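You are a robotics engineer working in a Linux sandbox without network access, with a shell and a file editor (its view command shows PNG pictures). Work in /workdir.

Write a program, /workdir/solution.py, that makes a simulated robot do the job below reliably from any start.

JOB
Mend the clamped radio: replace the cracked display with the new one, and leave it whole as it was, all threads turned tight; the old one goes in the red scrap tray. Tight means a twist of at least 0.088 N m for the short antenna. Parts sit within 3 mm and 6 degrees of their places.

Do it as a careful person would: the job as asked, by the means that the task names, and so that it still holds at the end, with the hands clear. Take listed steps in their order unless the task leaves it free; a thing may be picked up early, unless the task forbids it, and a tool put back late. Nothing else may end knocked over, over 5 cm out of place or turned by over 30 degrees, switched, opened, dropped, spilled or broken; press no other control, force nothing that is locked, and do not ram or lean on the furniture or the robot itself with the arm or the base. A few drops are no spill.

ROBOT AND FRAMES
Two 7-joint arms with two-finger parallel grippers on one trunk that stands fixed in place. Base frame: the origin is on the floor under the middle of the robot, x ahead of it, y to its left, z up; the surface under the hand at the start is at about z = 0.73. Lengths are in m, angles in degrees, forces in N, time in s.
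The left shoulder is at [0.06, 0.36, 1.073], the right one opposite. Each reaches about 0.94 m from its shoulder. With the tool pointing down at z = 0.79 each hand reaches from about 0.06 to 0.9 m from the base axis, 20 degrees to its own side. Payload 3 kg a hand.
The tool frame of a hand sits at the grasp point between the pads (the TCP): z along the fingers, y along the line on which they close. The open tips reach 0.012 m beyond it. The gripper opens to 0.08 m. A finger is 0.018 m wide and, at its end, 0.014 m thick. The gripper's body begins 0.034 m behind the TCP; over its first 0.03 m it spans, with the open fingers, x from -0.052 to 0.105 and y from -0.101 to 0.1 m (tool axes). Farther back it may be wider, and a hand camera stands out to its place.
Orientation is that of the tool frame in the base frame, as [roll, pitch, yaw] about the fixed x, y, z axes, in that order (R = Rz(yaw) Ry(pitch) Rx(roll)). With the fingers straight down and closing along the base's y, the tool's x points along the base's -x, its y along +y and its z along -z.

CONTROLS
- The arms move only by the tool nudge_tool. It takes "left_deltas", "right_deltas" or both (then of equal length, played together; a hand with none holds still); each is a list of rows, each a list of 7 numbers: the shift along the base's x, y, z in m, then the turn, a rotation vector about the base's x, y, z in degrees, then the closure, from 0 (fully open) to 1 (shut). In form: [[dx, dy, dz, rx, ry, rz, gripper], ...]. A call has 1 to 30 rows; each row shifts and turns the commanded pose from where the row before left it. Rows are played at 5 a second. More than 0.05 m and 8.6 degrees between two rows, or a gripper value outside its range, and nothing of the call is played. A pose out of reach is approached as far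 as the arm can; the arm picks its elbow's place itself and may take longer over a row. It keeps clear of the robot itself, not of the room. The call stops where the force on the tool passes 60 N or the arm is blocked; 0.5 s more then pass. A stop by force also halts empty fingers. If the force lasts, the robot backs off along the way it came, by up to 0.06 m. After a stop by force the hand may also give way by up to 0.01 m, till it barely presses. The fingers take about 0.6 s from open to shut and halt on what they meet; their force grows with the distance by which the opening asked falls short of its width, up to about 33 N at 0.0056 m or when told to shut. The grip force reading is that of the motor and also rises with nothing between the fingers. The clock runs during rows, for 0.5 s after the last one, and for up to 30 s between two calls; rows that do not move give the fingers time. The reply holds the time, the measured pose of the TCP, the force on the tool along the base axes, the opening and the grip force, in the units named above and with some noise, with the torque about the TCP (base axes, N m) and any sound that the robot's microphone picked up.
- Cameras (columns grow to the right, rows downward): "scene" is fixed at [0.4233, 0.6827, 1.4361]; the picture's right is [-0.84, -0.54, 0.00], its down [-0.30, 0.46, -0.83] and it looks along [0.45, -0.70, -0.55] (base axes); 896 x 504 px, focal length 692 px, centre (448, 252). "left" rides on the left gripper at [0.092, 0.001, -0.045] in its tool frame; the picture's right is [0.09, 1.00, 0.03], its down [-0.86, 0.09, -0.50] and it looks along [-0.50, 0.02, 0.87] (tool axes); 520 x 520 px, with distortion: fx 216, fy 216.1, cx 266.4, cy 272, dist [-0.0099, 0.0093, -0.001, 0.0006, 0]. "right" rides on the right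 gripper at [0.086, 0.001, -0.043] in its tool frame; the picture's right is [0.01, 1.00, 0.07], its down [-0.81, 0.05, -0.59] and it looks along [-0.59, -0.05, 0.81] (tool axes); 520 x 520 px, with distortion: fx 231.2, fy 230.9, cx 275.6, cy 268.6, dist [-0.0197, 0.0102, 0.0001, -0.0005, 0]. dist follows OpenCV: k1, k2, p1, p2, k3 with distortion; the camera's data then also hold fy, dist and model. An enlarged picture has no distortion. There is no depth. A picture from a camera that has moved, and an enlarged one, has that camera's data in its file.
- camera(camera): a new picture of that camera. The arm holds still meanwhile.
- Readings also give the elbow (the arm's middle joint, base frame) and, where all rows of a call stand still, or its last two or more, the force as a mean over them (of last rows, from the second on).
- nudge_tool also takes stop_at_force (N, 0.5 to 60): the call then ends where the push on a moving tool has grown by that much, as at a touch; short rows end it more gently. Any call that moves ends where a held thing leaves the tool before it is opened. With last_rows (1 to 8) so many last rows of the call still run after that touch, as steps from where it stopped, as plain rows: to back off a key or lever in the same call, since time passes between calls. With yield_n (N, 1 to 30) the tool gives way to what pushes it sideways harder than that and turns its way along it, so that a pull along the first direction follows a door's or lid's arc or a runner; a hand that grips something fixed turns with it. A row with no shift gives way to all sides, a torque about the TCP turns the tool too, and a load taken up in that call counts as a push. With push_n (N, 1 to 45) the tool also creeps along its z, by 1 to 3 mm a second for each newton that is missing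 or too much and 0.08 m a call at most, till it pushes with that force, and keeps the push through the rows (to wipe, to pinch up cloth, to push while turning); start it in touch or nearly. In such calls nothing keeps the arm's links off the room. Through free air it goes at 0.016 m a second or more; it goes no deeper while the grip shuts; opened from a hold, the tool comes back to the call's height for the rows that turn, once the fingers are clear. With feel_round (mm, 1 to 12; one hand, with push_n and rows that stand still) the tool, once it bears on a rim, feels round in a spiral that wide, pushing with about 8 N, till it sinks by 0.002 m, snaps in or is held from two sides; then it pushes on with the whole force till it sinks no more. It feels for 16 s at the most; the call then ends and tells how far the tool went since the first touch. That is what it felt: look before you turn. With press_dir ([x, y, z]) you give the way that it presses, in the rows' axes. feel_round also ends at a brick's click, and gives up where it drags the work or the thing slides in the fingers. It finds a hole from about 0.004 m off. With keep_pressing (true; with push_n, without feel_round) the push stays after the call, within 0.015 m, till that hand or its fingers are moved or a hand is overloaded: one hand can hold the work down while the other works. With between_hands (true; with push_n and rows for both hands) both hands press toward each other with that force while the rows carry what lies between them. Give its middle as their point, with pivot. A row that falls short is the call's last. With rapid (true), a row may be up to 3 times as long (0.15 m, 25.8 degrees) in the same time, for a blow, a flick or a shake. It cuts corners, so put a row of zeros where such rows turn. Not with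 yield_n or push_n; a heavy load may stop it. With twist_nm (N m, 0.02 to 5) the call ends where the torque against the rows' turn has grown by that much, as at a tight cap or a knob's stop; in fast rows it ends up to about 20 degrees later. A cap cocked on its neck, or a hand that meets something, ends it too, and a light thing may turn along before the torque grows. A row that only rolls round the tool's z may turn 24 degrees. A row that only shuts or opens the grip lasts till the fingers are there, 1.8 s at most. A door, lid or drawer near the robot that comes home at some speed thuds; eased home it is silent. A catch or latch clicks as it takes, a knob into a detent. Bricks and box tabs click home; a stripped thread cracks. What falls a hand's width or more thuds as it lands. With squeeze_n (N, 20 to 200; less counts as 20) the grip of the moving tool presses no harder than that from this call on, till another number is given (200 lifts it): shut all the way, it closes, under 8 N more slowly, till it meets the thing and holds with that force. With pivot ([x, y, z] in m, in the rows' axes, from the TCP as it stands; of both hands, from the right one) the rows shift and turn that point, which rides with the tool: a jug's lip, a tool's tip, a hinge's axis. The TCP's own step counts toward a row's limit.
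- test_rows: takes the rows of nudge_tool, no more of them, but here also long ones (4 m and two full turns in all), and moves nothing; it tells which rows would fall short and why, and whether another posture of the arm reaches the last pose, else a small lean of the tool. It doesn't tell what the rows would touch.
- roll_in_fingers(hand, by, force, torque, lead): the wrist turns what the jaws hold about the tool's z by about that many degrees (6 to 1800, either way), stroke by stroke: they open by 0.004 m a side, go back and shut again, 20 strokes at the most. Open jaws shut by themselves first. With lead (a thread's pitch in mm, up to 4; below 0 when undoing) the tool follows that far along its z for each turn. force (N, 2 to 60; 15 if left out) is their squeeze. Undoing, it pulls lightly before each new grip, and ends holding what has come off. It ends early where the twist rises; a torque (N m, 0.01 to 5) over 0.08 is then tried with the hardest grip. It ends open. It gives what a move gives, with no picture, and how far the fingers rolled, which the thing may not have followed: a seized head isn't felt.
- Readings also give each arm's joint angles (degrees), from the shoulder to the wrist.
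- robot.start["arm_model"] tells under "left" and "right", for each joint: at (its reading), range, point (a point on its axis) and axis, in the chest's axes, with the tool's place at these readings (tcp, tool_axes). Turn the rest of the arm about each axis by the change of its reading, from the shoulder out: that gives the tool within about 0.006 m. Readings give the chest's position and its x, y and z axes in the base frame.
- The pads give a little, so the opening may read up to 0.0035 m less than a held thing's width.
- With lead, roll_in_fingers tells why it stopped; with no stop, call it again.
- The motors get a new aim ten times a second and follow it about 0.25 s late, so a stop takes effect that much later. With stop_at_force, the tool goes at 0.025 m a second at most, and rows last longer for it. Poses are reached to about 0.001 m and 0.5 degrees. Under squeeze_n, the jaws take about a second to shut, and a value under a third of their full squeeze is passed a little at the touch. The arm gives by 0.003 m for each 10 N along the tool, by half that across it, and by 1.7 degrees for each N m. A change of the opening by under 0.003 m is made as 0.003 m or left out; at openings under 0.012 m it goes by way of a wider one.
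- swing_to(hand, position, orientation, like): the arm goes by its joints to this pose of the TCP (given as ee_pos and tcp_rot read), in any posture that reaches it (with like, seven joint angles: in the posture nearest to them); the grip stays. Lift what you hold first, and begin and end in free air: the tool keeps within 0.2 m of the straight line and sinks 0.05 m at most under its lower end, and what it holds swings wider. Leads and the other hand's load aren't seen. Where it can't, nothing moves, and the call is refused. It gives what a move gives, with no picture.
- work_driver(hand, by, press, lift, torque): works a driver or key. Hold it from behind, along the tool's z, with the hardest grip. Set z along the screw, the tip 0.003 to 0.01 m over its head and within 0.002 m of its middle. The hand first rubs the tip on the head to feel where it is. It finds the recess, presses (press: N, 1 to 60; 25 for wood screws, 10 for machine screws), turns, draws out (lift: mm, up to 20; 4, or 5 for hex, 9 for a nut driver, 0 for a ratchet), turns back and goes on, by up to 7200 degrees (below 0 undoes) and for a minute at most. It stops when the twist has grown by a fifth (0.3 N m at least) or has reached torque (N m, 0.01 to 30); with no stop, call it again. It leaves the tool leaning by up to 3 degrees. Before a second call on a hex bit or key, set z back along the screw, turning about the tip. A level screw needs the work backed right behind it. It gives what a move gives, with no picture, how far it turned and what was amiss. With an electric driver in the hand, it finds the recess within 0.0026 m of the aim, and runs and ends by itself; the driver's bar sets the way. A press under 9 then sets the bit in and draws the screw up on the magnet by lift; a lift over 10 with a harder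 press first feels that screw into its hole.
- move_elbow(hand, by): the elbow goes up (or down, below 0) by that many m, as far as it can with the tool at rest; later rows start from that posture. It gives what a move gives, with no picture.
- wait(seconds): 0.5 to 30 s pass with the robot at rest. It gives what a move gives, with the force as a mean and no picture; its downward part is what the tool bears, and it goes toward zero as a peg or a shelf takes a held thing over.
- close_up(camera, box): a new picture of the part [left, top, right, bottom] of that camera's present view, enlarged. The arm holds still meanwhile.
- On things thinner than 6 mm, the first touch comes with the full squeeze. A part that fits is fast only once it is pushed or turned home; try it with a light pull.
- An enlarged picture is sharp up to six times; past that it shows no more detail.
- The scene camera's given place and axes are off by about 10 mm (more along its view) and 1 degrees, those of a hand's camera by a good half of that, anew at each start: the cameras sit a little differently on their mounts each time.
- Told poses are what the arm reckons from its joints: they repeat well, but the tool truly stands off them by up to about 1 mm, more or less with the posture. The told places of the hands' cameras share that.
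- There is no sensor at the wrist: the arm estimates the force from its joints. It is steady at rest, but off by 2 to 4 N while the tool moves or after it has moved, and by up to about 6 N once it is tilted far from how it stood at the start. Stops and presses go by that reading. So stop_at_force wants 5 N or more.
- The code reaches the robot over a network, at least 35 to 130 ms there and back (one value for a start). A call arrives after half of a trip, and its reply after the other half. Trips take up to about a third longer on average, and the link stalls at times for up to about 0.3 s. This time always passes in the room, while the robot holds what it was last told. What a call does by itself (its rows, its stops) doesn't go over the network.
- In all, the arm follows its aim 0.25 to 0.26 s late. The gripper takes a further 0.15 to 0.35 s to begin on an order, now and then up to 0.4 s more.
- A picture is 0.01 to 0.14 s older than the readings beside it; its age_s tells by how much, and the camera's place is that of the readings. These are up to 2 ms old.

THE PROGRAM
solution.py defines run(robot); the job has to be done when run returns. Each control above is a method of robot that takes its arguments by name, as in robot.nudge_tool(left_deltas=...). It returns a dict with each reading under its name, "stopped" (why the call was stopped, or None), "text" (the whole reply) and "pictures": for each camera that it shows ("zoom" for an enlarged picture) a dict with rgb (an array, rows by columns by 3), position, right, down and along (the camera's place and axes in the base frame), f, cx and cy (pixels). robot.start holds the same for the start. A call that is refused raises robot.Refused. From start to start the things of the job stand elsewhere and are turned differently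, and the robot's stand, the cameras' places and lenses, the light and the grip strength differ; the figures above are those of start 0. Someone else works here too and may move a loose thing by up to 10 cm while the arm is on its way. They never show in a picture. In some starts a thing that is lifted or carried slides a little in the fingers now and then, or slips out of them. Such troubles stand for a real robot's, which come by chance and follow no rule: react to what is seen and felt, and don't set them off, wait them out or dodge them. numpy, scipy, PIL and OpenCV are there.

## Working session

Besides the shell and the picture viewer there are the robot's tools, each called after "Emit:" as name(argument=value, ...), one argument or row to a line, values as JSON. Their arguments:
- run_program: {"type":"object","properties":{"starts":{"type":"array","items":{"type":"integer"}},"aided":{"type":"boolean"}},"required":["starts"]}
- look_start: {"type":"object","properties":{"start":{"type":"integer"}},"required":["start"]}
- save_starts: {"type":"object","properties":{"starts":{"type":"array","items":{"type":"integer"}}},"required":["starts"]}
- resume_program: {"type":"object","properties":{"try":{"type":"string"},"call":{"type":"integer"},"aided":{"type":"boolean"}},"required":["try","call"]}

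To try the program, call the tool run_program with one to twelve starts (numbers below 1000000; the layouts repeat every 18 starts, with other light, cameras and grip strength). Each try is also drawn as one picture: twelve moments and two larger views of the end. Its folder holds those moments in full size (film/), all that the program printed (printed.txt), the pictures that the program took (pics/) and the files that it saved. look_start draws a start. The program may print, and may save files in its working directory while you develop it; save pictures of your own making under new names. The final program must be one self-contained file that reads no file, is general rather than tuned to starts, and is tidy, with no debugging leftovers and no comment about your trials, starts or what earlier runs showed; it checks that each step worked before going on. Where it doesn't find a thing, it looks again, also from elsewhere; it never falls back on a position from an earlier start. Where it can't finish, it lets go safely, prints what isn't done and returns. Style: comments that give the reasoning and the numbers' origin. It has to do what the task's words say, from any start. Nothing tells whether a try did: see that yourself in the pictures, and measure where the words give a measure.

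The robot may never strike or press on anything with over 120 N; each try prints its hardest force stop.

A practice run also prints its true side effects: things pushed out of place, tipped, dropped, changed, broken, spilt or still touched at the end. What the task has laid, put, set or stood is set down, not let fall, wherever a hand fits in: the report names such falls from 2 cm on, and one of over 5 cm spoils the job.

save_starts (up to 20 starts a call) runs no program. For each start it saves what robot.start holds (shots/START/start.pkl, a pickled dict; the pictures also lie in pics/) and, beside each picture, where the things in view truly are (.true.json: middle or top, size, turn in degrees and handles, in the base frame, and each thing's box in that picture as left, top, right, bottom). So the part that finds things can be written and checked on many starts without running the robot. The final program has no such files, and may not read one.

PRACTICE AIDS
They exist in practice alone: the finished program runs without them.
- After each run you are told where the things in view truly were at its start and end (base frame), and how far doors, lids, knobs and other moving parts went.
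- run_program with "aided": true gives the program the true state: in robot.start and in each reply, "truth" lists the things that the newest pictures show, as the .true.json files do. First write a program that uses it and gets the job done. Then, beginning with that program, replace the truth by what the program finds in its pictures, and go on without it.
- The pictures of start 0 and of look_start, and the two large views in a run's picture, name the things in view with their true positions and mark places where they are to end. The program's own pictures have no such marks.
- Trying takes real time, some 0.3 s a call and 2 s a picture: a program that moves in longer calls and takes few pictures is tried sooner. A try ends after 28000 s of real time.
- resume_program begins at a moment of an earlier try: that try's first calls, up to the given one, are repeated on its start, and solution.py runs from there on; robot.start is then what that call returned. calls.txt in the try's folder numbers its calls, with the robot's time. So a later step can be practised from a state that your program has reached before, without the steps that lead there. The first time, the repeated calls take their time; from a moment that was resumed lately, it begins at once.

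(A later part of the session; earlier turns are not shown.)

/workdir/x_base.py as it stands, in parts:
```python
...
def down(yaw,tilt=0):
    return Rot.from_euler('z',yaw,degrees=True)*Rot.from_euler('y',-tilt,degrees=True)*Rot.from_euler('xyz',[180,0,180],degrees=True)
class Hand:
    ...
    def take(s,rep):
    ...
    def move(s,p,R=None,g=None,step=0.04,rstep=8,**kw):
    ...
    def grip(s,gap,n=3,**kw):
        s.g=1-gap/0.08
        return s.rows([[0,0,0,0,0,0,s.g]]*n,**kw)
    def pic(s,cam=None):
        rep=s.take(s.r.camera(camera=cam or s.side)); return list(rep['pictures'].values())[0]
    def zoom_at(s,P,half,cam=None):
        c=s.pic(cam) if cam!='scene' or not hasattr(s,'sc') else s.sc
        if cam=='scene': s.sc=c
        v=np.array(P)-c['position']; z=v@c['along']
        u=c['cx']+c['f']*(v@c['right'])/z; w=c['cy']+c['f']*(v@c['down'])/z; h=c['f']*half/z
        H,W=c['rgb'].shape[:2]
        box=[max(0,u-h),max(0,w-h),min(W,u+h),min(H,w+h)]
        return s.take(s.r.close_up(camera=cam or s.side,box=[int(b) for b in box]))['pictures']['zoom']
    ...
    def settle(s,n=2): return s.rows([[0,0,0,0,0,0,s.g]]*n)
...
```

```bash
cd /workdir; python3 - <<'EOF'
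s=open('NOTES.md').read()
s=s.replace("- roll_in_fingers with force=20 may slide on the tight antenna (start 25) -> use 60. One call","- Layouts 6,7,13 give no (fresh) truth. roll_in_fingers: repeated calls drift in tilt (0.6 deg/call) -> re-aim between calls. One call")
s+="""- Tolerances (run 009): display pocket ~7 mm deep, +-0.5 mm front/back, +-1.2 sideways, no snap; housing +-1 mm (catches at dz 110, 78, 45 mm), no snap; knobs +-0.6 mm, shaft 11 mm over housing, no click heard on push (check by pull). Display grip: TCP 4 mm under its top, 4 mm forward of its middle, closing on its width.
- Real time ~0.9 s per sim s. Falls of task parts were not listed as side effects.
- PLAN: left arm does radio; hand-eye calib from finger pads; edge-fit models; in-hand check before each insertion; recovery (find part, regrasp: pick tilted ~20 camera-down, place ~70 back-down); right arm only for far display/tray.
"""
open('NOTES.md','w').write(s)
EOF
cat x_base.py > solution.py; cat >> solution.py <<'EOF'
def run(robot):
    L=Hand(robot,'left'); Rh=Hand(robot,'right'); log=[]
    def keep(h,tag,c):
        c=dict(c); c['rgb']=cv2.imencode('.png',c['rgb'])[1]
        log.append(dict(tag=tag,side=h.side,pic=c,p=h.p,R=h.R.as_matrix(),gap=h.gap,q=h.q))
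    for h,sg in ((Rh,-1),(L,1)):
        h.take(robot.wait(seconds=0.5))
        h.move([0.5,0.28*sg,1.13],down(0,20)); h.settle()
        for y in (-0.046,0.046): keep(h,'pad',h.zoom_at(h.p+h.R.apply([0,y,-0.003]),0.026))
        h.grip(0.016,n=2); keep(h,'pad',h.zoom_at(h.p+h.R.apply([0,0,-0.003]),0.03))
        poses=[([0.45,-0.22,1.12],15,0),([0.72,-0.25,1.12],70,0)] if sg<0 else [([0.45,0.25,1.12],-15,0),([0.72,0.25,1.12],-70,0),([0.68,0.02,1.12],-20,-15),([0.5,0.0,1.12],0,0)]
        for p,yaw,tilt in poses:
            h.move(p,down(yaw,tilt),g=0); h.settle(); keep(h,'survey',h.pic())
        if sg<0: h.move([0.35,-0.42,1.12],down(0))
    if 'short antenna' in L.truth:
        a=L.truth['short antenna']; yaw=a['yaw']+90; k=L.truth['radio housing']
        A=np.array([*k['centre'][:2],a['foot_top_z'][1]]); top=np.array([*k['centre'][:2],k['foot_top_z'][1]])
        for dy in (40,-40,-100):
            R=down(yaw+dy); L.move(A+[0,0,0.03]+R.apply([0.05,0,0]),R); L.settle(); keep(L,'radio',L.zoom_at(top-[0,0,0.01],0.075))
        d=L.truth['new display']; D=np.array(d['centre'])
        keep(L,'display',L.zoom_at(D,0.06))
        R=down(np.degrees(np.arctan2(D[1]-0.36,D[0]-0.06))); L.move(np.array([*D[:2],A[2]+0.03])+R.apply([0.2,0,0]),R); L.settle(); keep(L,'display',L.zoom_at(D,0.06))
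    pickle.dump(dict(log=log,truth={**Rh.truth,**L.truth},start={k:v for k,v in robot.start.items() if k!='pictures'}),open('data.pkl','wb'))
EOF
```

```text
(no output)
```

Emit:
run_program(
  starts=[0,1,14,15],
  aided=true,
)

```text
start 0: the program ran to its end; ended at 48 s after 57 calls; force stops 0; side effects: none; picture: runs/010_start0/film.png
truly, at the start (base frame, m): new display middle [0.9, -0.13, 0.75], turned 23.0 degrees; radio housing middle [0.699, 0.078, 0.825], turned -87.0 degrees; channel knob middle [0.706, 0.076, 0.897], turned -87.0 degrees; volume knob middle [0.707, 0.057, 0.896], turned -87.0 degrees; short antenna middle [0.705, 0.099, 0.93], turned -87.0 degrees; cracked display middle [0.692, 0.077, 0.856], turned -87.0 degrees; red scrap tray top [0.671, -0.069, 0.734], turned -139.0 degrees; brush cap middle [0.578, 0.395, 0.749], turned 93.0 degrees; scrap tray middle [0.671, -0.069, 0.741], turned -139.0 degrees; display holder middle [0.78, -0.185, 0.738], turned 35.0 degrees; tube cap middle [0.563, 0.467, 0.74], turned 137.0 degrees; battery pocket middle [0.602, -0.517, 0.755], turned -122.0 degrees
truly, at the end (base frame, m): new display middle [0.9, -0.13, 0.75], turned 23.0 degrees; radio housing middle [0.699, 0.078, 0.825], turned -87.0 degrees; channel knob middle [0.706, 0.076, 0.897], turned -87.0 degrees; volume knob middle [0.707, 0.057, 0.896], turned -87.0 degrees; short antenna middle [0.705, 0.099, 0.93], turned -87.0 degrees; cracked display middle [0.692, 0.077, 0.856], turned -87.0 degrees; red scrap tray top [0.671, -0.069, 0.734], turned -139.0 degrees; scrap tray middle [0.671, -0.069, 0.741], turned -139.0 degrees; display holder middle [0.78, -0.185, 0.738], turned 35.0 degrees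; leaflet middle [1.041, 0.139, 0.863], turned -88.0 degrees

start 1: the program ran to its end; ended at 45 s after 57 calls; force stops 0; side effects: none; picture: runs/010_start1/film.png
truly, at the start (base frame, m): new display middle [0.761, 0.014, 0.743], turned 4.0 degrees; radio housing middle [0.71, 0.104, 0.818], turned -82.0 degrees; channel knob middle [0.717, 0.103, 0.889], turned -82.0 degrees; volume knob middle [0.72, 0.084, 0.888], turned -82.0 degrees; short antenna middle [0.714, 0.125, 0.922], turned -82.0 degrees; cracked display middle [0.703, 0.103, 0.848], turned -82.0 degrees; red scrap tray top [0.536, 0.047, 0.726], turned -78.0 degrees; scrap tray middle [0.536, 0.047, 0.734], turned -78.0 degrees
truly, at the end (base frame, m): new display middle [0.761, 0.014, 0.743], turned 4.0 degrees; radio housing middle [0.71, 0.104, 0.818], turned -82.0 degrees; channel knob middle [0.717, 0.103, 0.889], turned -82.0 degrees; volume knob middle [0.72, 0.084, 0.888], turned -82.0 degrees; short antenna middle [0.714, 0.125, 0.922], turned -82.0 degrees; cracked display middle [0.703, 0.103, 0.848], turned -82.0 degrees; red scrap tray top [0.536, 0.047, 0.726], turned -78.0 degrees; scrap tray middle [0.536, 0.047, 0.734], turned -78.0 degrees; tube cap middle [0.509, 0.363, 0.733], turned 145.0 degrees; swab tube middle [0.67, 0.397, 0.759], turned -134.0 degrees; display holder middle [0.853, -0.043, 0.73], turned -22.0 degrees; antenna holder middle [0.823, 0.304, 0.734], turned -63.0 degrees; brush cap middle [0.51, 0.437, 0.743], turned 134.0 degrees; dusting brush middle [0.636, 0.458, 0.765], turned -129.0 degrees

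start 14: the program ran to its end; ended at 47 s after 57 calls; force stops 0; side effects: none; picture: runs/010_start14/film.png
truly, at the start (base frame, m): new display middle [0.518, 0.131, 0.745], turned 100.0 degrees; radio housing middle [0.683, 0.189, 0.816], turned -81.0 degrees; channel knob middle [0.689, 0.189, 0.884], turned -81.0 degrees; volume knob middle [0.692, 0.17, 0.882], turned -81.0 degrees; short antenna middle [0.686, 0.21, 0.915], turned -81.0 degrees; cracked display middle [0.675, 0.188, 0.845], turned -81.0 degrees; red scrap tray top [0.593, -0.013, 0.73], turned -64.0 degrees; tube cap middle [0.436, 0.543, 0.736], turned 133.0 degrees; swab tube middle [0.605, 0.489, 0.76], turned -65.0 degrees; scrap tray middle [0.593, -0.013, 0.737], turned -64.0 degrees; brush cap middle [0.567, 0.581, 0.745], turned 137.0 degrees; bottle cap middle [0.436, 0.628, 0.738], turned 101.0 degrees
truly, at the end (base frame, m): new display middle [0.518, 0.131, 0.745], turned 100.0 degrees; radio housing middle [0.683, 0.189, 0.816], turned -81.0 degrees; channel knob middle [0.689, 0.189, 0.884], turned -81.0 degrees; volume knob middle [0.692, 0.17, 0.882], turned -81.0 degrees; short antenna middle [0.686, 0.21, 0.915], turned -81.0 degrees; cracked display middle [0.675, 0.188, 0.845], turned -81.0 degrees; red scrap tray top [0.593, -0.013, 0.73], turned -64.0 degrees; scrap tray middle [0.593, -0.013, 0.737], turned -64.0 degrees; swab tube middle [0.605, 0.489, 0.76], turned -65.0 degrees

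start 15: the program ran to its end; ended at 51 s after 57 calls; force stops 0; side effects: none; picture: runs/010_start15/film.png
truly, at the start (base frame, m): new display middle [0.695, 0.033, 0.749], turned 153.0 degrees; radio housing middle [0.648, -0.088, 0.822], turned -103.0 degrees; channel knob middle [0.654, -0.091, 0.891], turned -103.0 degrees; volume knob middle [0.65, -0.109, 0.889], turned -103.0 degrees; short antenna middle [0.659, -0.07, 0.923], turned -103.0 degrees; cracked display middle [0.642, -0.086, 0.851], turned -103.0 degrees; red scrap tray top [0.556, -0.252, 0.734], turned 92.0 degrees; scrap tray middle [0.556, -0.252, 0.741], turned 92.0 degrees; display holder middle [0.741, -0.33, 0.738], turned -37.0 degrees; brush cap middle [0.673, 0.227, 0.748], turned 118.0 degrees; dusting brush middle [0.716, 0.308, 0.767], turned -136.0 degrees
truly, at the end (base frame, m): new display middle [0.695, 0.033, 0.749], turned 153.0 degrees; radio housing middle [0.648, -0.088, 0.822], turned -103.0 degrees; channel knob middle [0.654, -0.091, 0.891], turned -103.0 degrees; volume knob middle [0.65, -0.109, 0.889], turned -103.0 degrees; short antenna middle [0.659, -0.07, 0.923], turned -103.0 degrees; cracked display middle [0.642, -0.086, 0.851], turned -103.0 degrees; red scrap tray top [0.556, -0.252, 0.734], turned 92.0 degrees; brush cap middle [0.673, 0.227, 0.748], turned 118.0 degrees; tube cap middle [0.594, 0.299, 0.739], turned 102.0 degrees; dusting brush middle [0.716, 0.308, 0.767], turned -136.0 degrees; bottle cap middle [0.576, 0.369, 0.741], turned 41.0 degrees; antenna holder middle [0.789, 0.13, 0.742], turned -88.0 degrees; swab tube middle [0.785, 0.262, 0.762], turned -106.0 degrees; air blower middle [0.816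, 0.195, 0.778], turned -114.0 degrees
```

```bash
cd /workdir; ls -d runs/*; ls -la --time-style=full-iso runs/01*/data.pkl; cat > dev.py <<'EOF'
import pickle,cv2,glob,numpy as np
def load(f):
    d=pickle.load(open(f,'rb'))
    for e in d['log']: e['pic']['rgb']=cv2.imdecode(e['pic']['rgb'],1)
    return d
def sheet(ims,out,cols,w=None):
    if w: ims=[cv2.resize(i,(w,int(w*i.shape[0]/i.shape[1])),interpolation=cv2.INTER_AREA) for i in ims]
    ims=[np.dstack([i]*3) if i.ndim==2 else i for i in ims]
    H=max(i.shape[0] for i in ims);W=max(i.shape[1] for i in ims); m=np.zeros((H*((len(ims)+cols-1)//cols),W*cols,3),np.uint8)
    for i,im in enumerate(ims): m[i//cols*H:i//cols*H+im.shape[0],i%cols*W:i%cols*W+im.shape[1]]=im
    cv2.imwrite(out,m[...,::-1])
EOF
python3 -c "
from dev import *
ims=[]
for f in sorted(glob.glob('runs/*/data.pkl'))[:3:2]:
    d=load(f); ims+=[e['pic']['rgb'] for e in d['log'] if e['tag']=='pad' and e['side']=='left']
sheet(ims,'pics/a.png',3)"
```

```text
runs/002_start0
runs/004_start3
runs/005_start3
runs/006_start3
runs/007_start3
runs/008_start25
runs/009_start25
runs/010_start0
runs/010_start1
runs/010_start14
runs/010_start15
-rw-r--r-- 1 agent agent 7024617 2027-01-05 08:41:31.949449447 +0000 runs/010_start0/data.pkl
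-rw-r--r-- 1 agent agent 6374204 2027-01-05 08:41:30.355924690 +0000 runs/010_start1/data.pkl
-rw-r--r-- 1 agent agent 6075584 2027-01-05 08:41:30.257449376 +0000 runs/010_start14/data.pkl
-rw-r--r-- 1 agent agent 5790487 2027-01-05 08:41:36.218430183 +0000 runs/010_start15/data.pkl
```

View /workdir/pics/a.png

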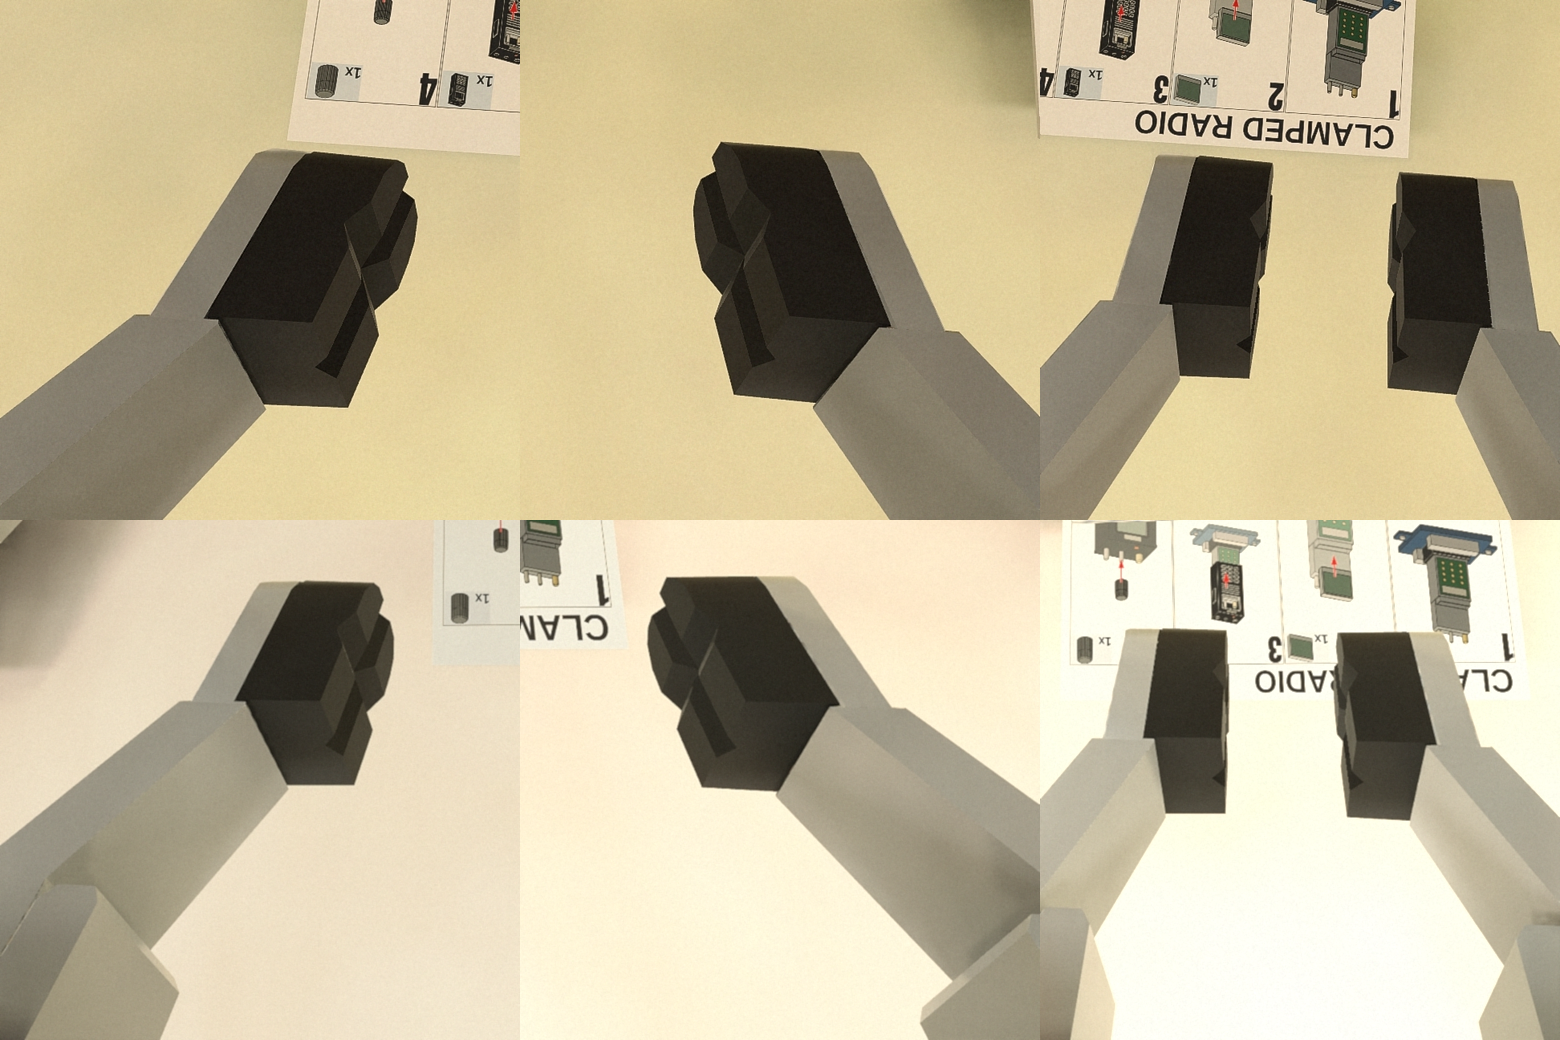

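Emit:
run_program(
  starts=[2,3,4,5,8,9,10,11,12,16,17,6],
  aided=true,
)

```text
start 2: the program ran to its end; ended at 44 s after 57 calls; force stops 0; side effects: none; picture: runs/011_start2/film.png
truly, at the start (base frame, m): new display middle [0.654, 0.005, 0.733], turned -175.0 degrees; radio housing middle [0.627, 0.117, 0.802], turned -90.0 degrees; channel knob middle [0.634, 0.115, 0.867], turned -90.0 degrees; volume knob middle [0.634, 0.097, 0.865], turned -90.0 degrees; short antenna middle [0.634, 0.137, 0.897], turned -90.0 degrees; cracked display middle [0.62, 0.117, 0.829], turned -90.0 degrees; red scrap tray top [0.529, -0.051, 0.719], turned 100.0 degrees; scrap tray middle [0.529, -0.051, 0.726], turned 100.0 degrees; display holder middle [0.735, -0.104, 0.722], turned 48.0 degrees; brush cap middle [0.556, 0.435, 0.736], turned 85.0 degrees
truly, at the end (base frame, m): new display middle [0.654, 0.005, 0.733], turned -175.0 degrees; radio housing middle [0.627, 0.117, 0.802], turned -90.0 degrees; channel knob middle [0.634, 0.115, 0.867], turned -90.0 degrees; volume knob middle [0.634, 0.097, 0.865], turned -90.0 degrees; short antenna middle [0.634, 0.137, 0.897], turned -90.0 degrees; cracked display middle [0.62, 0.117, 0.829], turned -90.0 degrees; red scrap tray top [0.529, -0.051, 0.719], turned 100.0 degrees; scrap tray middle [0.529, -0.051, 0.726], turned 100.0 degrees; brush cap middle [0.556, 0.435, 0.736], turned 85.0 degrees; display holder middle [0.735, -0.104, 0.722], turned 48.0 degrees; swab tube middle [0.644, 0.419, 0.751], turned -77.0 degrees; antenna holder middle [0.758, 0.3, 0.726], turned -94.0 degrees; tube cap middle [0.511, 0.463, 0.725], turned 73.0 degrees; battery pocket middle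 [0.566, -0.53, 0.762], turned -125.0 degrees

start 3: the program ran to its end; ended at 48 s after 57 calls; force stops 0; side effects: none; picture: runs/011_start3/film.png
truly, at the start (base frame, m): new display middle [0.681, 0.127, 0.746], turned 142.0 degrees; radio housing middle [0.618, 0.053, 0.82], turned -92.0 degrees; channel knob middle [0.625, 0.05, 0.891], turned -92.0 degrees; volume knob middle [0.624, 0.032, 0.89], turned -92.0 degrees; short antenna middle [0.626, 0.073, 0.924], turned -92.0 degrees; cracked display middle [0.611, 0.053, 0.851], turned -92.0 degrees; red scrap tray top [0.503, -0.098, 0.729], turned 93.0 degrees; brush cap middle [0.573, 0.377, 0.744], turned 66.0 degrees; swab tube middle [0.629, 0.46, 0.758], turned -44.0 degrees; dusting brush middle [0.573, 0.497, 0.763], turned -110.0 degrees
truly, at the end (base frame, m): new display middle [0.681, 0.127, 0.746], turned 142.0 degrees; radio housing middle [0.618, 0.053, 0.82], turned -92.0 degrees; channel knob middle [0.625, 0.05, 0.891], turned -92.0 degrees; volume knob middle [0.624, 0.032, 0.89], turned -92.0 degrees; short antenna middle [0.626, 0.073, 0.924], turned -92.0 degrees; cracked display middle [0.611, 0.053, 0.851], turned -92.0 degrees; red scrap tray top [0.503, -0.098, 0.729], turned 93.0 degrees; brush cap middle [0.573, 0.377, 0.744], turned 66.0 degrees; tube cap middle [0.536, 0.424, 0.735], turned 65.0 degrees; antenna holder middle [0.758, 0.234, 0.738], turned -65.0 degrees; bottle cap middle [0.517, 0.477, 0.737], turned 71.0 degrees; swab tube middle [0.629, 0.46, 0.758], turned -44.0 degrees; air blower middle [0.738, 0.38, 0.774], turned -45.0 degrees; dusting brush middle [0.573, 0.497, 0.763], turned -110.0 degrees; scrap tray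 middle [0.503, -0.098, 0.736], turned 93.0 degrees; battery pocket middle [0.518, -0.588, 0.748], turned -101.0 degrees

start 4: the program ran to its end; ended at 45 s after 57 calls; force stops 0; side effects: none; picture: runs/011_start4/film.png
truly, at the start (base frame, m): new display middle [0.506, -0.213, 0.749], turned 76.0 degrees; radio housing middle [0.558, 0.008, 0.827], turned -92.0 degrees; channel knob middle [0.565, 0.006, 0.901], turned -92.0 degrees; volume knob middle [0.564, -0.013, 0.9], turned -92.0 degrees; short antenna middle [0.566, 0.028, 0.935], turned -92.0 degrees; cracked display middle [0.551, 0.008, 0.859], turned -92.0 degrees; red scrap tray top [0.652, -0.075, 0.731], turned 82.0 degrees; swab tube middle [0.594, 0.315, 0.76], turned -78.0 degrees; display holder middle [0.707, -0.217, 0.736], turned 43.0 degrees; tube cap middle [0.425, 0.361, 0.737], turned 115.0 degrees; air blower middle [0.663, 0.361, 0.777], turned -145.0 degrees; brush cap middle [0.497, 0.416, 0.746], turned 85.0 degrees
truly, at the end (base frame, m): new display middle [0.506, -0.213, 0.749], turned 76.0 degrees; radio housing middle [0.558, 0.008, 0.827], turned -92.0 degrees; channel knob middle [0.565, 0.006, 0.901], turned -92.0 degrees; volume knob middle [0.564, -0.013, 0.9], turned -92.0 degrees; short antenna middle [0.566, 0.028, 0.935], turned -92.0 degrees; cracked display middle [0.551, 0.008, 0.859], turned -92.0 degrees; red scrap tray top [0.652, -0.075, 0.731], turned 82.0 degrees; scrap tray middle [0.652, -0.075, 0.738], turned 82.0 degrees; battery pocket middle [0.454, -0.641, 0.759], turned -56.0 degrees

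start 5: the program ran to its end; ended at 52 s after 57 calls; force stops 0; side effects: none; picture: runs/011_start5/film.png
truly, at the start (base frame, m): new display middle [0.728, -0.049, 0.742], turned -177.0 degrees; radio housing middle [0.712, 0.068, 0.811], turned -105.0 degrees; channel knob middle [0.718, 0.064, 0.877], turned -105.0 degrees; volume knob middle [0.713, 0.045, 0.876], turned -105.0 degrees; short antenna middle [0.724, 0.086, 0.907], turned -105.0 degrees; cracked display middle [0.705, 0.07, 0.839], turned -105.0 degrees; red scrap tray top [0.812, -0.031, 0.728], turned -81.0 degrees
truly, at the end (base frame, m): new display middle [0.728, -0.049, 0.742], turned -177.0 degrees; radio housing middle [0.712, 0.068, 0.811], turned -105.0 degrees; channel knob middle [0.718, 0.064, 0.877], turned -105.0 degrees; volume knob middle [0.713, 0.045, 0.876], turned -105.0 degrees; short antenna middle [0.724, 0.086, 0.907], turned -105.0 degrees; cracked display middle [0.705, 0.07, 0.839], turned -105.0 degrees; red scrap tray top [0.812, -0.031, 0.728], turned -81.0 degrees; display holder middle [0.698, -0.143, 0.731], turned -60.0 degrees; scrap tray middle [0.812, -0.031, 0.735], turned -81.0 degrees; battery pocket middle [0.489, -0.547, 0.756], turned -105.0 degrees

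start 8: the program ran to its end; ended at 48 s after 57 calls; force stops 0; side effects: none; picture: runs/011_start8/film.png
truly, at the start (base frame, m): new display middle [0.824, -0.046, 0.71], turned -46.0 degrees; radio housing middle [0.603, 0.111, 0.78], turned -86.0 degrees; channel knob middle [0.61, 0.109, 0.846], turned -86.0 degrees; volume knob middle [0.612, 0.091, 0.844], turned -86.0 degrees; short antenna middle [0.609, 0.131, 0.876], turned -86.0 degrees; cracked display middle [0.596, 0.11, 0.808], turned -86.0 degrees; red scrap tray top [0.507, -0.059, 0.696], turned -117.0 degrees; scrap tray middle [0.507, -0.059, 0.703], turned -117.0 degrees; swab tube middle [0.545, 0.444, 0.725], turned -86.0 degrees; battery pocket middle [0.609, -0.425, 0.75], turned -120.0 degrees; brush cap middle [0.483, 0.47, 0.711], turned 144.0 degrees; tube cap middle [0.37, 0.44, 0.701], turned 75.0 degrees; dusting brush middle [0.589, 0.502, 0.73], turned -74.0 degrees
truly, at the end (base frame, m): new display middle [0.824, -0.046, 0.71], turned -46.0 degrees; radio housing middle [0.603, 0.111, 0.78], turned -86.0 degrees; channel knob middle [0.61, 0.109, 0.846], turned -86.0 degrees; volume knob middle [0.612, 0.091, 0.844], turned -86.0 degrees; short antenna middle [0.609, 0.131, 0.876], turned -86.0 degrees; cracked display middle [0.596, 0.11, 0.808], turned -86.0 degrees; red scrap tray top [0.507, -0.059, 0.696], turned -117.0 degrees; display holder middle [0.739, -0.005, 0.699], turned -53.0 degrees; scrap tray middle [0.507, -0.059, 0.703], turned -117.0 degrees; leaflet middle [0.96, 0.111, 0.817], turned -91.0 degrees; antenna holder middle [0.755, 0.395, 0.703], turned -140.0 degrees

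start 9: the program ran to its end; ended at 45 s after 57 calls; force stops 0; side effects: none; picture: runs/011_start9/film.png
truly, at the start (base frame, m): new display middle [0.744, -0.114, 0.755], turned 58.0 degrees; radio housing middle [0.691, 0.044, 0.823], turned -80.0 degrees; channel knob middle [0.698, 0.043, 0.889], turned -80.0 degrees; volume knob middle [0.702, 0.025, 0.888], turned -80.0 degrees; short antenna middle [0.694, 0.065, 0.919], turned -80.0 degrees; cracked display middle [0.684, 0.042, 0.851], turned -80.0 degrees; red scrap tray top [0.817, 0.011, 0.741], turned -119.0 degrees; swab tube middle [0.662, 0.372, 0.774], turned -131.0 degrees; brush cap middle [0.501, 0.407, 0.758], turned 46.0 degrees; tube cap middle [0.408, 0.392, 0.747], turned 101.0 degrees; dusting brush middle [0.534, 0.475, 0.779], turned -114.0 degrees; air blower middle [0.756, 0.353, 0.792], turned -76.0 degrees; bottle cap middle [0.413, 0.465, 0.75], turned 61.0 degrees
truly, at the end (base frame, m): new display middle [0.744, -0.114, 0.755], turned 58.0 degrees; radio housing middle [0.691, 0.044, 0.823], turned -80.0 degrees; channel knob middle [0.698, 0.043, 0.889], turned -80.0 degrees; volume knob middle [0.702, 0.025, 0.888], turned -80.0 degrees; short antenna middle [0.694, 0.065, 0.919], turned -80.0 degrees; cracked display middle [0.684, 0.042, 0.851], turned -80.0 degrees; red scrap tray top [0.817, 0.011, 0.741], turned -119.0 degrees; scrap tray middle [0.817, 0.011, 0.748], turned -119.0 degrees; display holder middle [0.876, -0.133, 0.744], turned 19.0 degrees; air blower middle [0.756, 0.353, 0.792], turned -76.0 degrees

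start 10: the program ran to its end; ended at 47 s after 57 calls; force stops 0; side effects: none; picture: runs/011_start10/film.png
truly, at the start (base frame, m): new display middle [0.69, 0.045, 0.712], turned 107.0 degrees; radio housing middle [0.614, 0.153, 0.782], turned -79.0 degrees; channel knob middle [0.62, 0.152, 0.848], turned -79.0 degrees; volume knob middle [0.624, 0.134, 0.847], turned -79.0 degrees; short antenna middle [0.616, 0.174, 0.879], turned -79.0 degrees; cracked display middle [0.606, 0.151, 0.81], turned -79.0 degrees; red scrap tray top [0.62, -0.059, 0.697], turned -76.0 degrees; swab tube middle [0.521, 0.463, 0.728], turned -107.0 degrees; air blower middle [0.624, 0.497, 0.746], turned -65.0 degrees; brush cap middle [0.444, 0.478, 0.713], turned 99.0 degrees; dusting brush middle [0.532, 0.592, 0.734], turned -69.0 degrees; antenna holder middle [0.744, 0.443, 0.704], turned 110.0 degrees; scrap tray middle [0.62, -0.059, 0.704], turned -76.0 degrees; cleaner bottle middle [0.604, 0.625, 0.738], turned -124.0 degrees; tube cap middle [0.346, 0.509, 0.703], turned 155.0 degrees; bottle cap middle [0.422, 0.59, 0.706], turned 48.0 degrees
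truly, at the end (base frame, m): new display middle [0.69, 0.045, 0.712], turned 107.0 degrees; radio housing middle [0.614, 0.153, 0.782], turned -79.0 degrees; channel knob middle [0.62, 0.152, 0.848], turned -79.0 degrees; volume knob middle [0.624, 0.134, 0.847], turned -79.0 degrees; short antenna middle [0.616, 0.174, 0.879], turned -79.0 degrees; cracked display middle [0.606, 0.151, 0.81], turned -79.0 degrees; red scrap tray top [0.62, -0.059, 0.697], turned -76.0 degrees; scrap tray middle [0.62, -0.059, 0.704], turned -76.0 degrees; swab tube middle [0.521, 0.463, 0.728], turned -107.0 degrees; display holder middle [0.77, -0.043, 0.701], turned 49.0 degrees; leaflet middle [0.904, 0.165, 0.833], turned -77.0 degrees; air blower middle [0.624, 0.497, 0.746], turned -65.0 degrees

start 11: the program ran to its end; ended at 46 s after 57 calls; force stops 0; side effects: none; picture: runs/011_start11/film.png
truly, at the start (base frame, m): new display middle [0.573, -0.166, 0.71], turned -69.0 degrees; radio housing middle [0.581, 0.017, 0.787], turned -84.0 degrees; channel knob middle [0.588, 0.015, 0.86], turned -84.0 degrees; volume knob middle [0.59, -0.003, 0.859], turned -84.0 degrees; short antenna middle [0.586, 0.037, 0.894], turned -84.0 degrees; cracked display middle [0.574, 0.016, 0.818], turned -84.0 degrees; red scrap tray top [0.698, -0.069, 0.693], turned -176.0 degrees; swab tube middle [0.54, 0.326, 0.724], turned -111.0 degrees; air blower middle [0.608, 0.435, 0.742], turned -36.0 degrees; display holder middle [0.728, -0.196, 0.697], turned 12.0 degrees; dusting brush middle [0.499, 0.433, 0.729], turned -34.0 degrees
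truly, at the end (base frame, m): new display middle [0.573, -0.166, 0.71], turned -69.0 degrees; radio housing middle [0.581, 0.017, 0.787], turned -84.0 degrees; channel knob middle [0.588, 0.015, 0.86], turned -84.0 degrees; volume knob middle [0.59, -0.003, 0.859], turned -84.0 degrees; short antenna middle [0.586, 0.037, 0.894], turned -84.0 degrees; cracked display middle [0.574, 0.016, 0.818], turned -84.0 degrees; red scrap tray top [0.698, -0.069, 0.693], turned -176.0 degrees; scrap tray middle [0.698, -0.069, 0.7], turned -176.0 degrees; tube cap middle [0.409, 0.308, 0.699], turned 109.0 degrees; display holder middle [0.728, -0.196, 0.697], turned 12.0 degrees; swab tube middle [0.54, 0.326, 0.724], turned -111.0 degrees

start 12: the program ran to its end; ended at 47 s after 57 calls; force stops 0; side effects: none; picture: runs/011_start12/film.png
truly, at the start (base frame, m): new display middle [0.615, 0.037, 0.705], turned 120.0 degrees; radio housing middle [0.751, 0.077, 0.776], turned -79.0 degrees; channel knob middle [0.759, 0.077, 0.844], turned -79.0 degrees; volume knob middle [0.762, 0.057, 0.842], turned -79.0 degrees; short antenna middle [0.754, 0.099, 0.875], turned -79.0 degrees; cracked display middle [0.744, 0.076, 0.805], turned -79.0 degrees; red scrap tray top [0.679, -0.081, 0.69], turned 81.0 degrees; scrap tray middle [0.679, -0.081, 0.697], turned 81.0 degrees; swab tube middle [0.688, 0.38, 0.721], turned -43.0 degrees; tube cap middle [0.54, 0.354, 0.696], turned 91.0 degrees; brush cap middle [0.643, 0.458, 0.706], turned 47.0 degrees; bottle cap middle [0.521, 0.447, 0.698], turned 88.0 degrees; dusting brush middle [0.696, 0.488, 0.727], turned -64.0 degrees
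truly, at the end (base frame, m): new display middle [0.615, 0.037, 0.705], turned 120.0 degrees; radio housing middle [0.751, 0.077, 0.776], turned -79.0 degrees; channel knob middle [0.759, 0.077, 0.844], turned -79.0 degrees; volume knob middle [0.762, 0.057, 0.842], turned -79.0 degrees; short antenna middle [0.754, 0.099, 0.875], turned -79.0 degrees; cracked display middle [0.744, 0.076, 0.805], turned -79.0 degrees; red scrap tray top [0.679, -0.081, 0.69], turned 81.0 degrees; tube cap middle [0.54, 0.354, 0.696], turned 91.0 degrees; bottle cap middle [0.521, 0.447, 0.698], turned 88.0 degrees; scrap tray middle [0.679, -0.081, 0.697], turned 81.0 degrees; swab tube middle [0.688, 0.38, 0.721], turned -43.0 degrees; brush cap middle [0.643, 0.458, 0.706], turned 47.0 degrees

start 16: the program ran to its end; ended at 49 s after 57 calls; force stops 0; side effects: none; picture: runs/011_start16/film.png
truly, at the start (base frame, m): new display middle [0.746, -0.036, 0.726], turned -175.0 degrees; radio housing middle [0.633, 0.082, 0.802], turned -82.0 degrees; channel knob middle [0.64, 0.081, 0.874], turned -82.0 degrees; volume knob middle [0.643, 0.063, 0.873], turned -82.0 degrees; short antenna middle [0.637, 0.103, 0.907], turned -82.0 degrees; cracked display middle [0.626, 0.081, 0.833], turned -82.0 degrees; red scrap tray top [0.611, -0.077, 0.71], turned -143.0 degrees; swab tube middle [0.61, 0.424, 0.741], turned -122.0 degrees; brush cap middle [0.536, 0.436, 0.726], turned 137.0 degrees; scrap tray middle [0.611, -0.077, 0.717], turned -143.0 degrees; display holder middle [0.804, -0.11, 0.714], turned 43.0 degrees
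truly, at the end (base frame, m): new display middle [0.746, -0.036, 0.726], turned -175.0 degrees; radio housing middle [0.633, 0.082, 0.802], turned -82.0 degrees; channel knob middle [0.64, 0.081, 0.874], turned -82.0 degrees; volume knob middle [0.643, 0.063, 0.873], turned -82.0 degrees; short antenna middle [0.637, 0.103, 0.907], turned -82.0 degrees; cracked display middle [0.626, 0.081, 0.833], turned -82.0 degrees; red scrap tray top [0.611, -0.077, 0.71], turned -143.0 degrees; scrap tray middle [0.611, -0.077, 0.717], turned -143.0 degrees; display holder middle [0.804, -0.11, 0.714], turned 43.0 degrees; leaflet middle [0.938, 0.142, 0.84], turned -78.0 degrees; antenna holder middle [0.755, 0.353, 0.718], turned -99.0 degrees; swab tube middle [0.61, 0.424, 0.741], turned -122.0 degrees

start 17: the program ran to its end; ended at 45 s after 57 calls; force stops 0; side effects: none; picture: runs/011_start17/film.png
truly, at the start (base frame, m): new display middle [0.784, -0.168, 0.713], turned 126.0 degrees; radio housing middle [0.652, -0.011, 0.789], turned -94.0 degrees; channel knob middle [0.658, -0.013, 0.861], turned -94.0 degrees; volume knob middle [0.657, -0.032, 0.859], turned -94.0 degrees; short antenna middle [0.66, 0.009, 0.894], turned -94.0 degrees; cracked display middle [0.644, -0.01, 0.819], turned -94.0 degrees; red scrap tray top [0.535, -0.182, 0.697], turned -107.0 degrees; scrap tray middle [0.535, -0.182, 0.705], turned -107.0 degrees; display holder middle [0.755, -0.251, 0.701], turned 175.0 degrees
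truly, at the end (base frame, m): new display middle [0.784, -0.168, 0.713], turned 126.0 degrees; radio housing middle [0.652, -0.011, 0.789], turned -94.0 degrees; channel knob middle [0.658, -0.013, 0.861], turned -94.0 degrees; volume knob middle [0.657, -0.032, 0.859], turned -94.0 degrees; short antenna middle [0.66, 0.009, 0.894], turned -94.0 degrees; cracked display middle [0.644, -0.01, 0.819], turned -94.0 degrees; red scrap tray top [0.535, -0.182, 0.697], turned -107.0 degrees; scrap tray middle [0.535, -0.182, 0.705], turned -107.0 degrees; display holder middle [0.755, -0.251, 0.701], turned 175.0 degrees; leaflet middle [0.951, -0.039, 0.83], turned -87.0 degrees; antenna holder middle [0.784, 0.19, 0.705], turned -144.0 degrees; battery pocket middle [0.514, -0.596, 0.761], turned -119.0 degrees

start 6: the program ran to its end; ended at 46 s after 57 calls; force stops 0; side effects: none; picture: runs/011_start6/film.png
truly, at the start (base frame, m): 
truly, at the end (base frame, m):
```

```bash
cd /workdir
python3 -c "
from dev import *
ims=[]
for f in ['runs/010_start0/data.pkl','runs/010_start14/data.pkl']:
    d=load(f); l=[e['pic']['rgb'] for e in d['log'] if e['tag']!='pad']; ims+=[l[i] for i in (0,1,3,5,6,7,8,10)]
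sheet(ims,'pics/a.png',4,400)"
```

```text
(no output)
```

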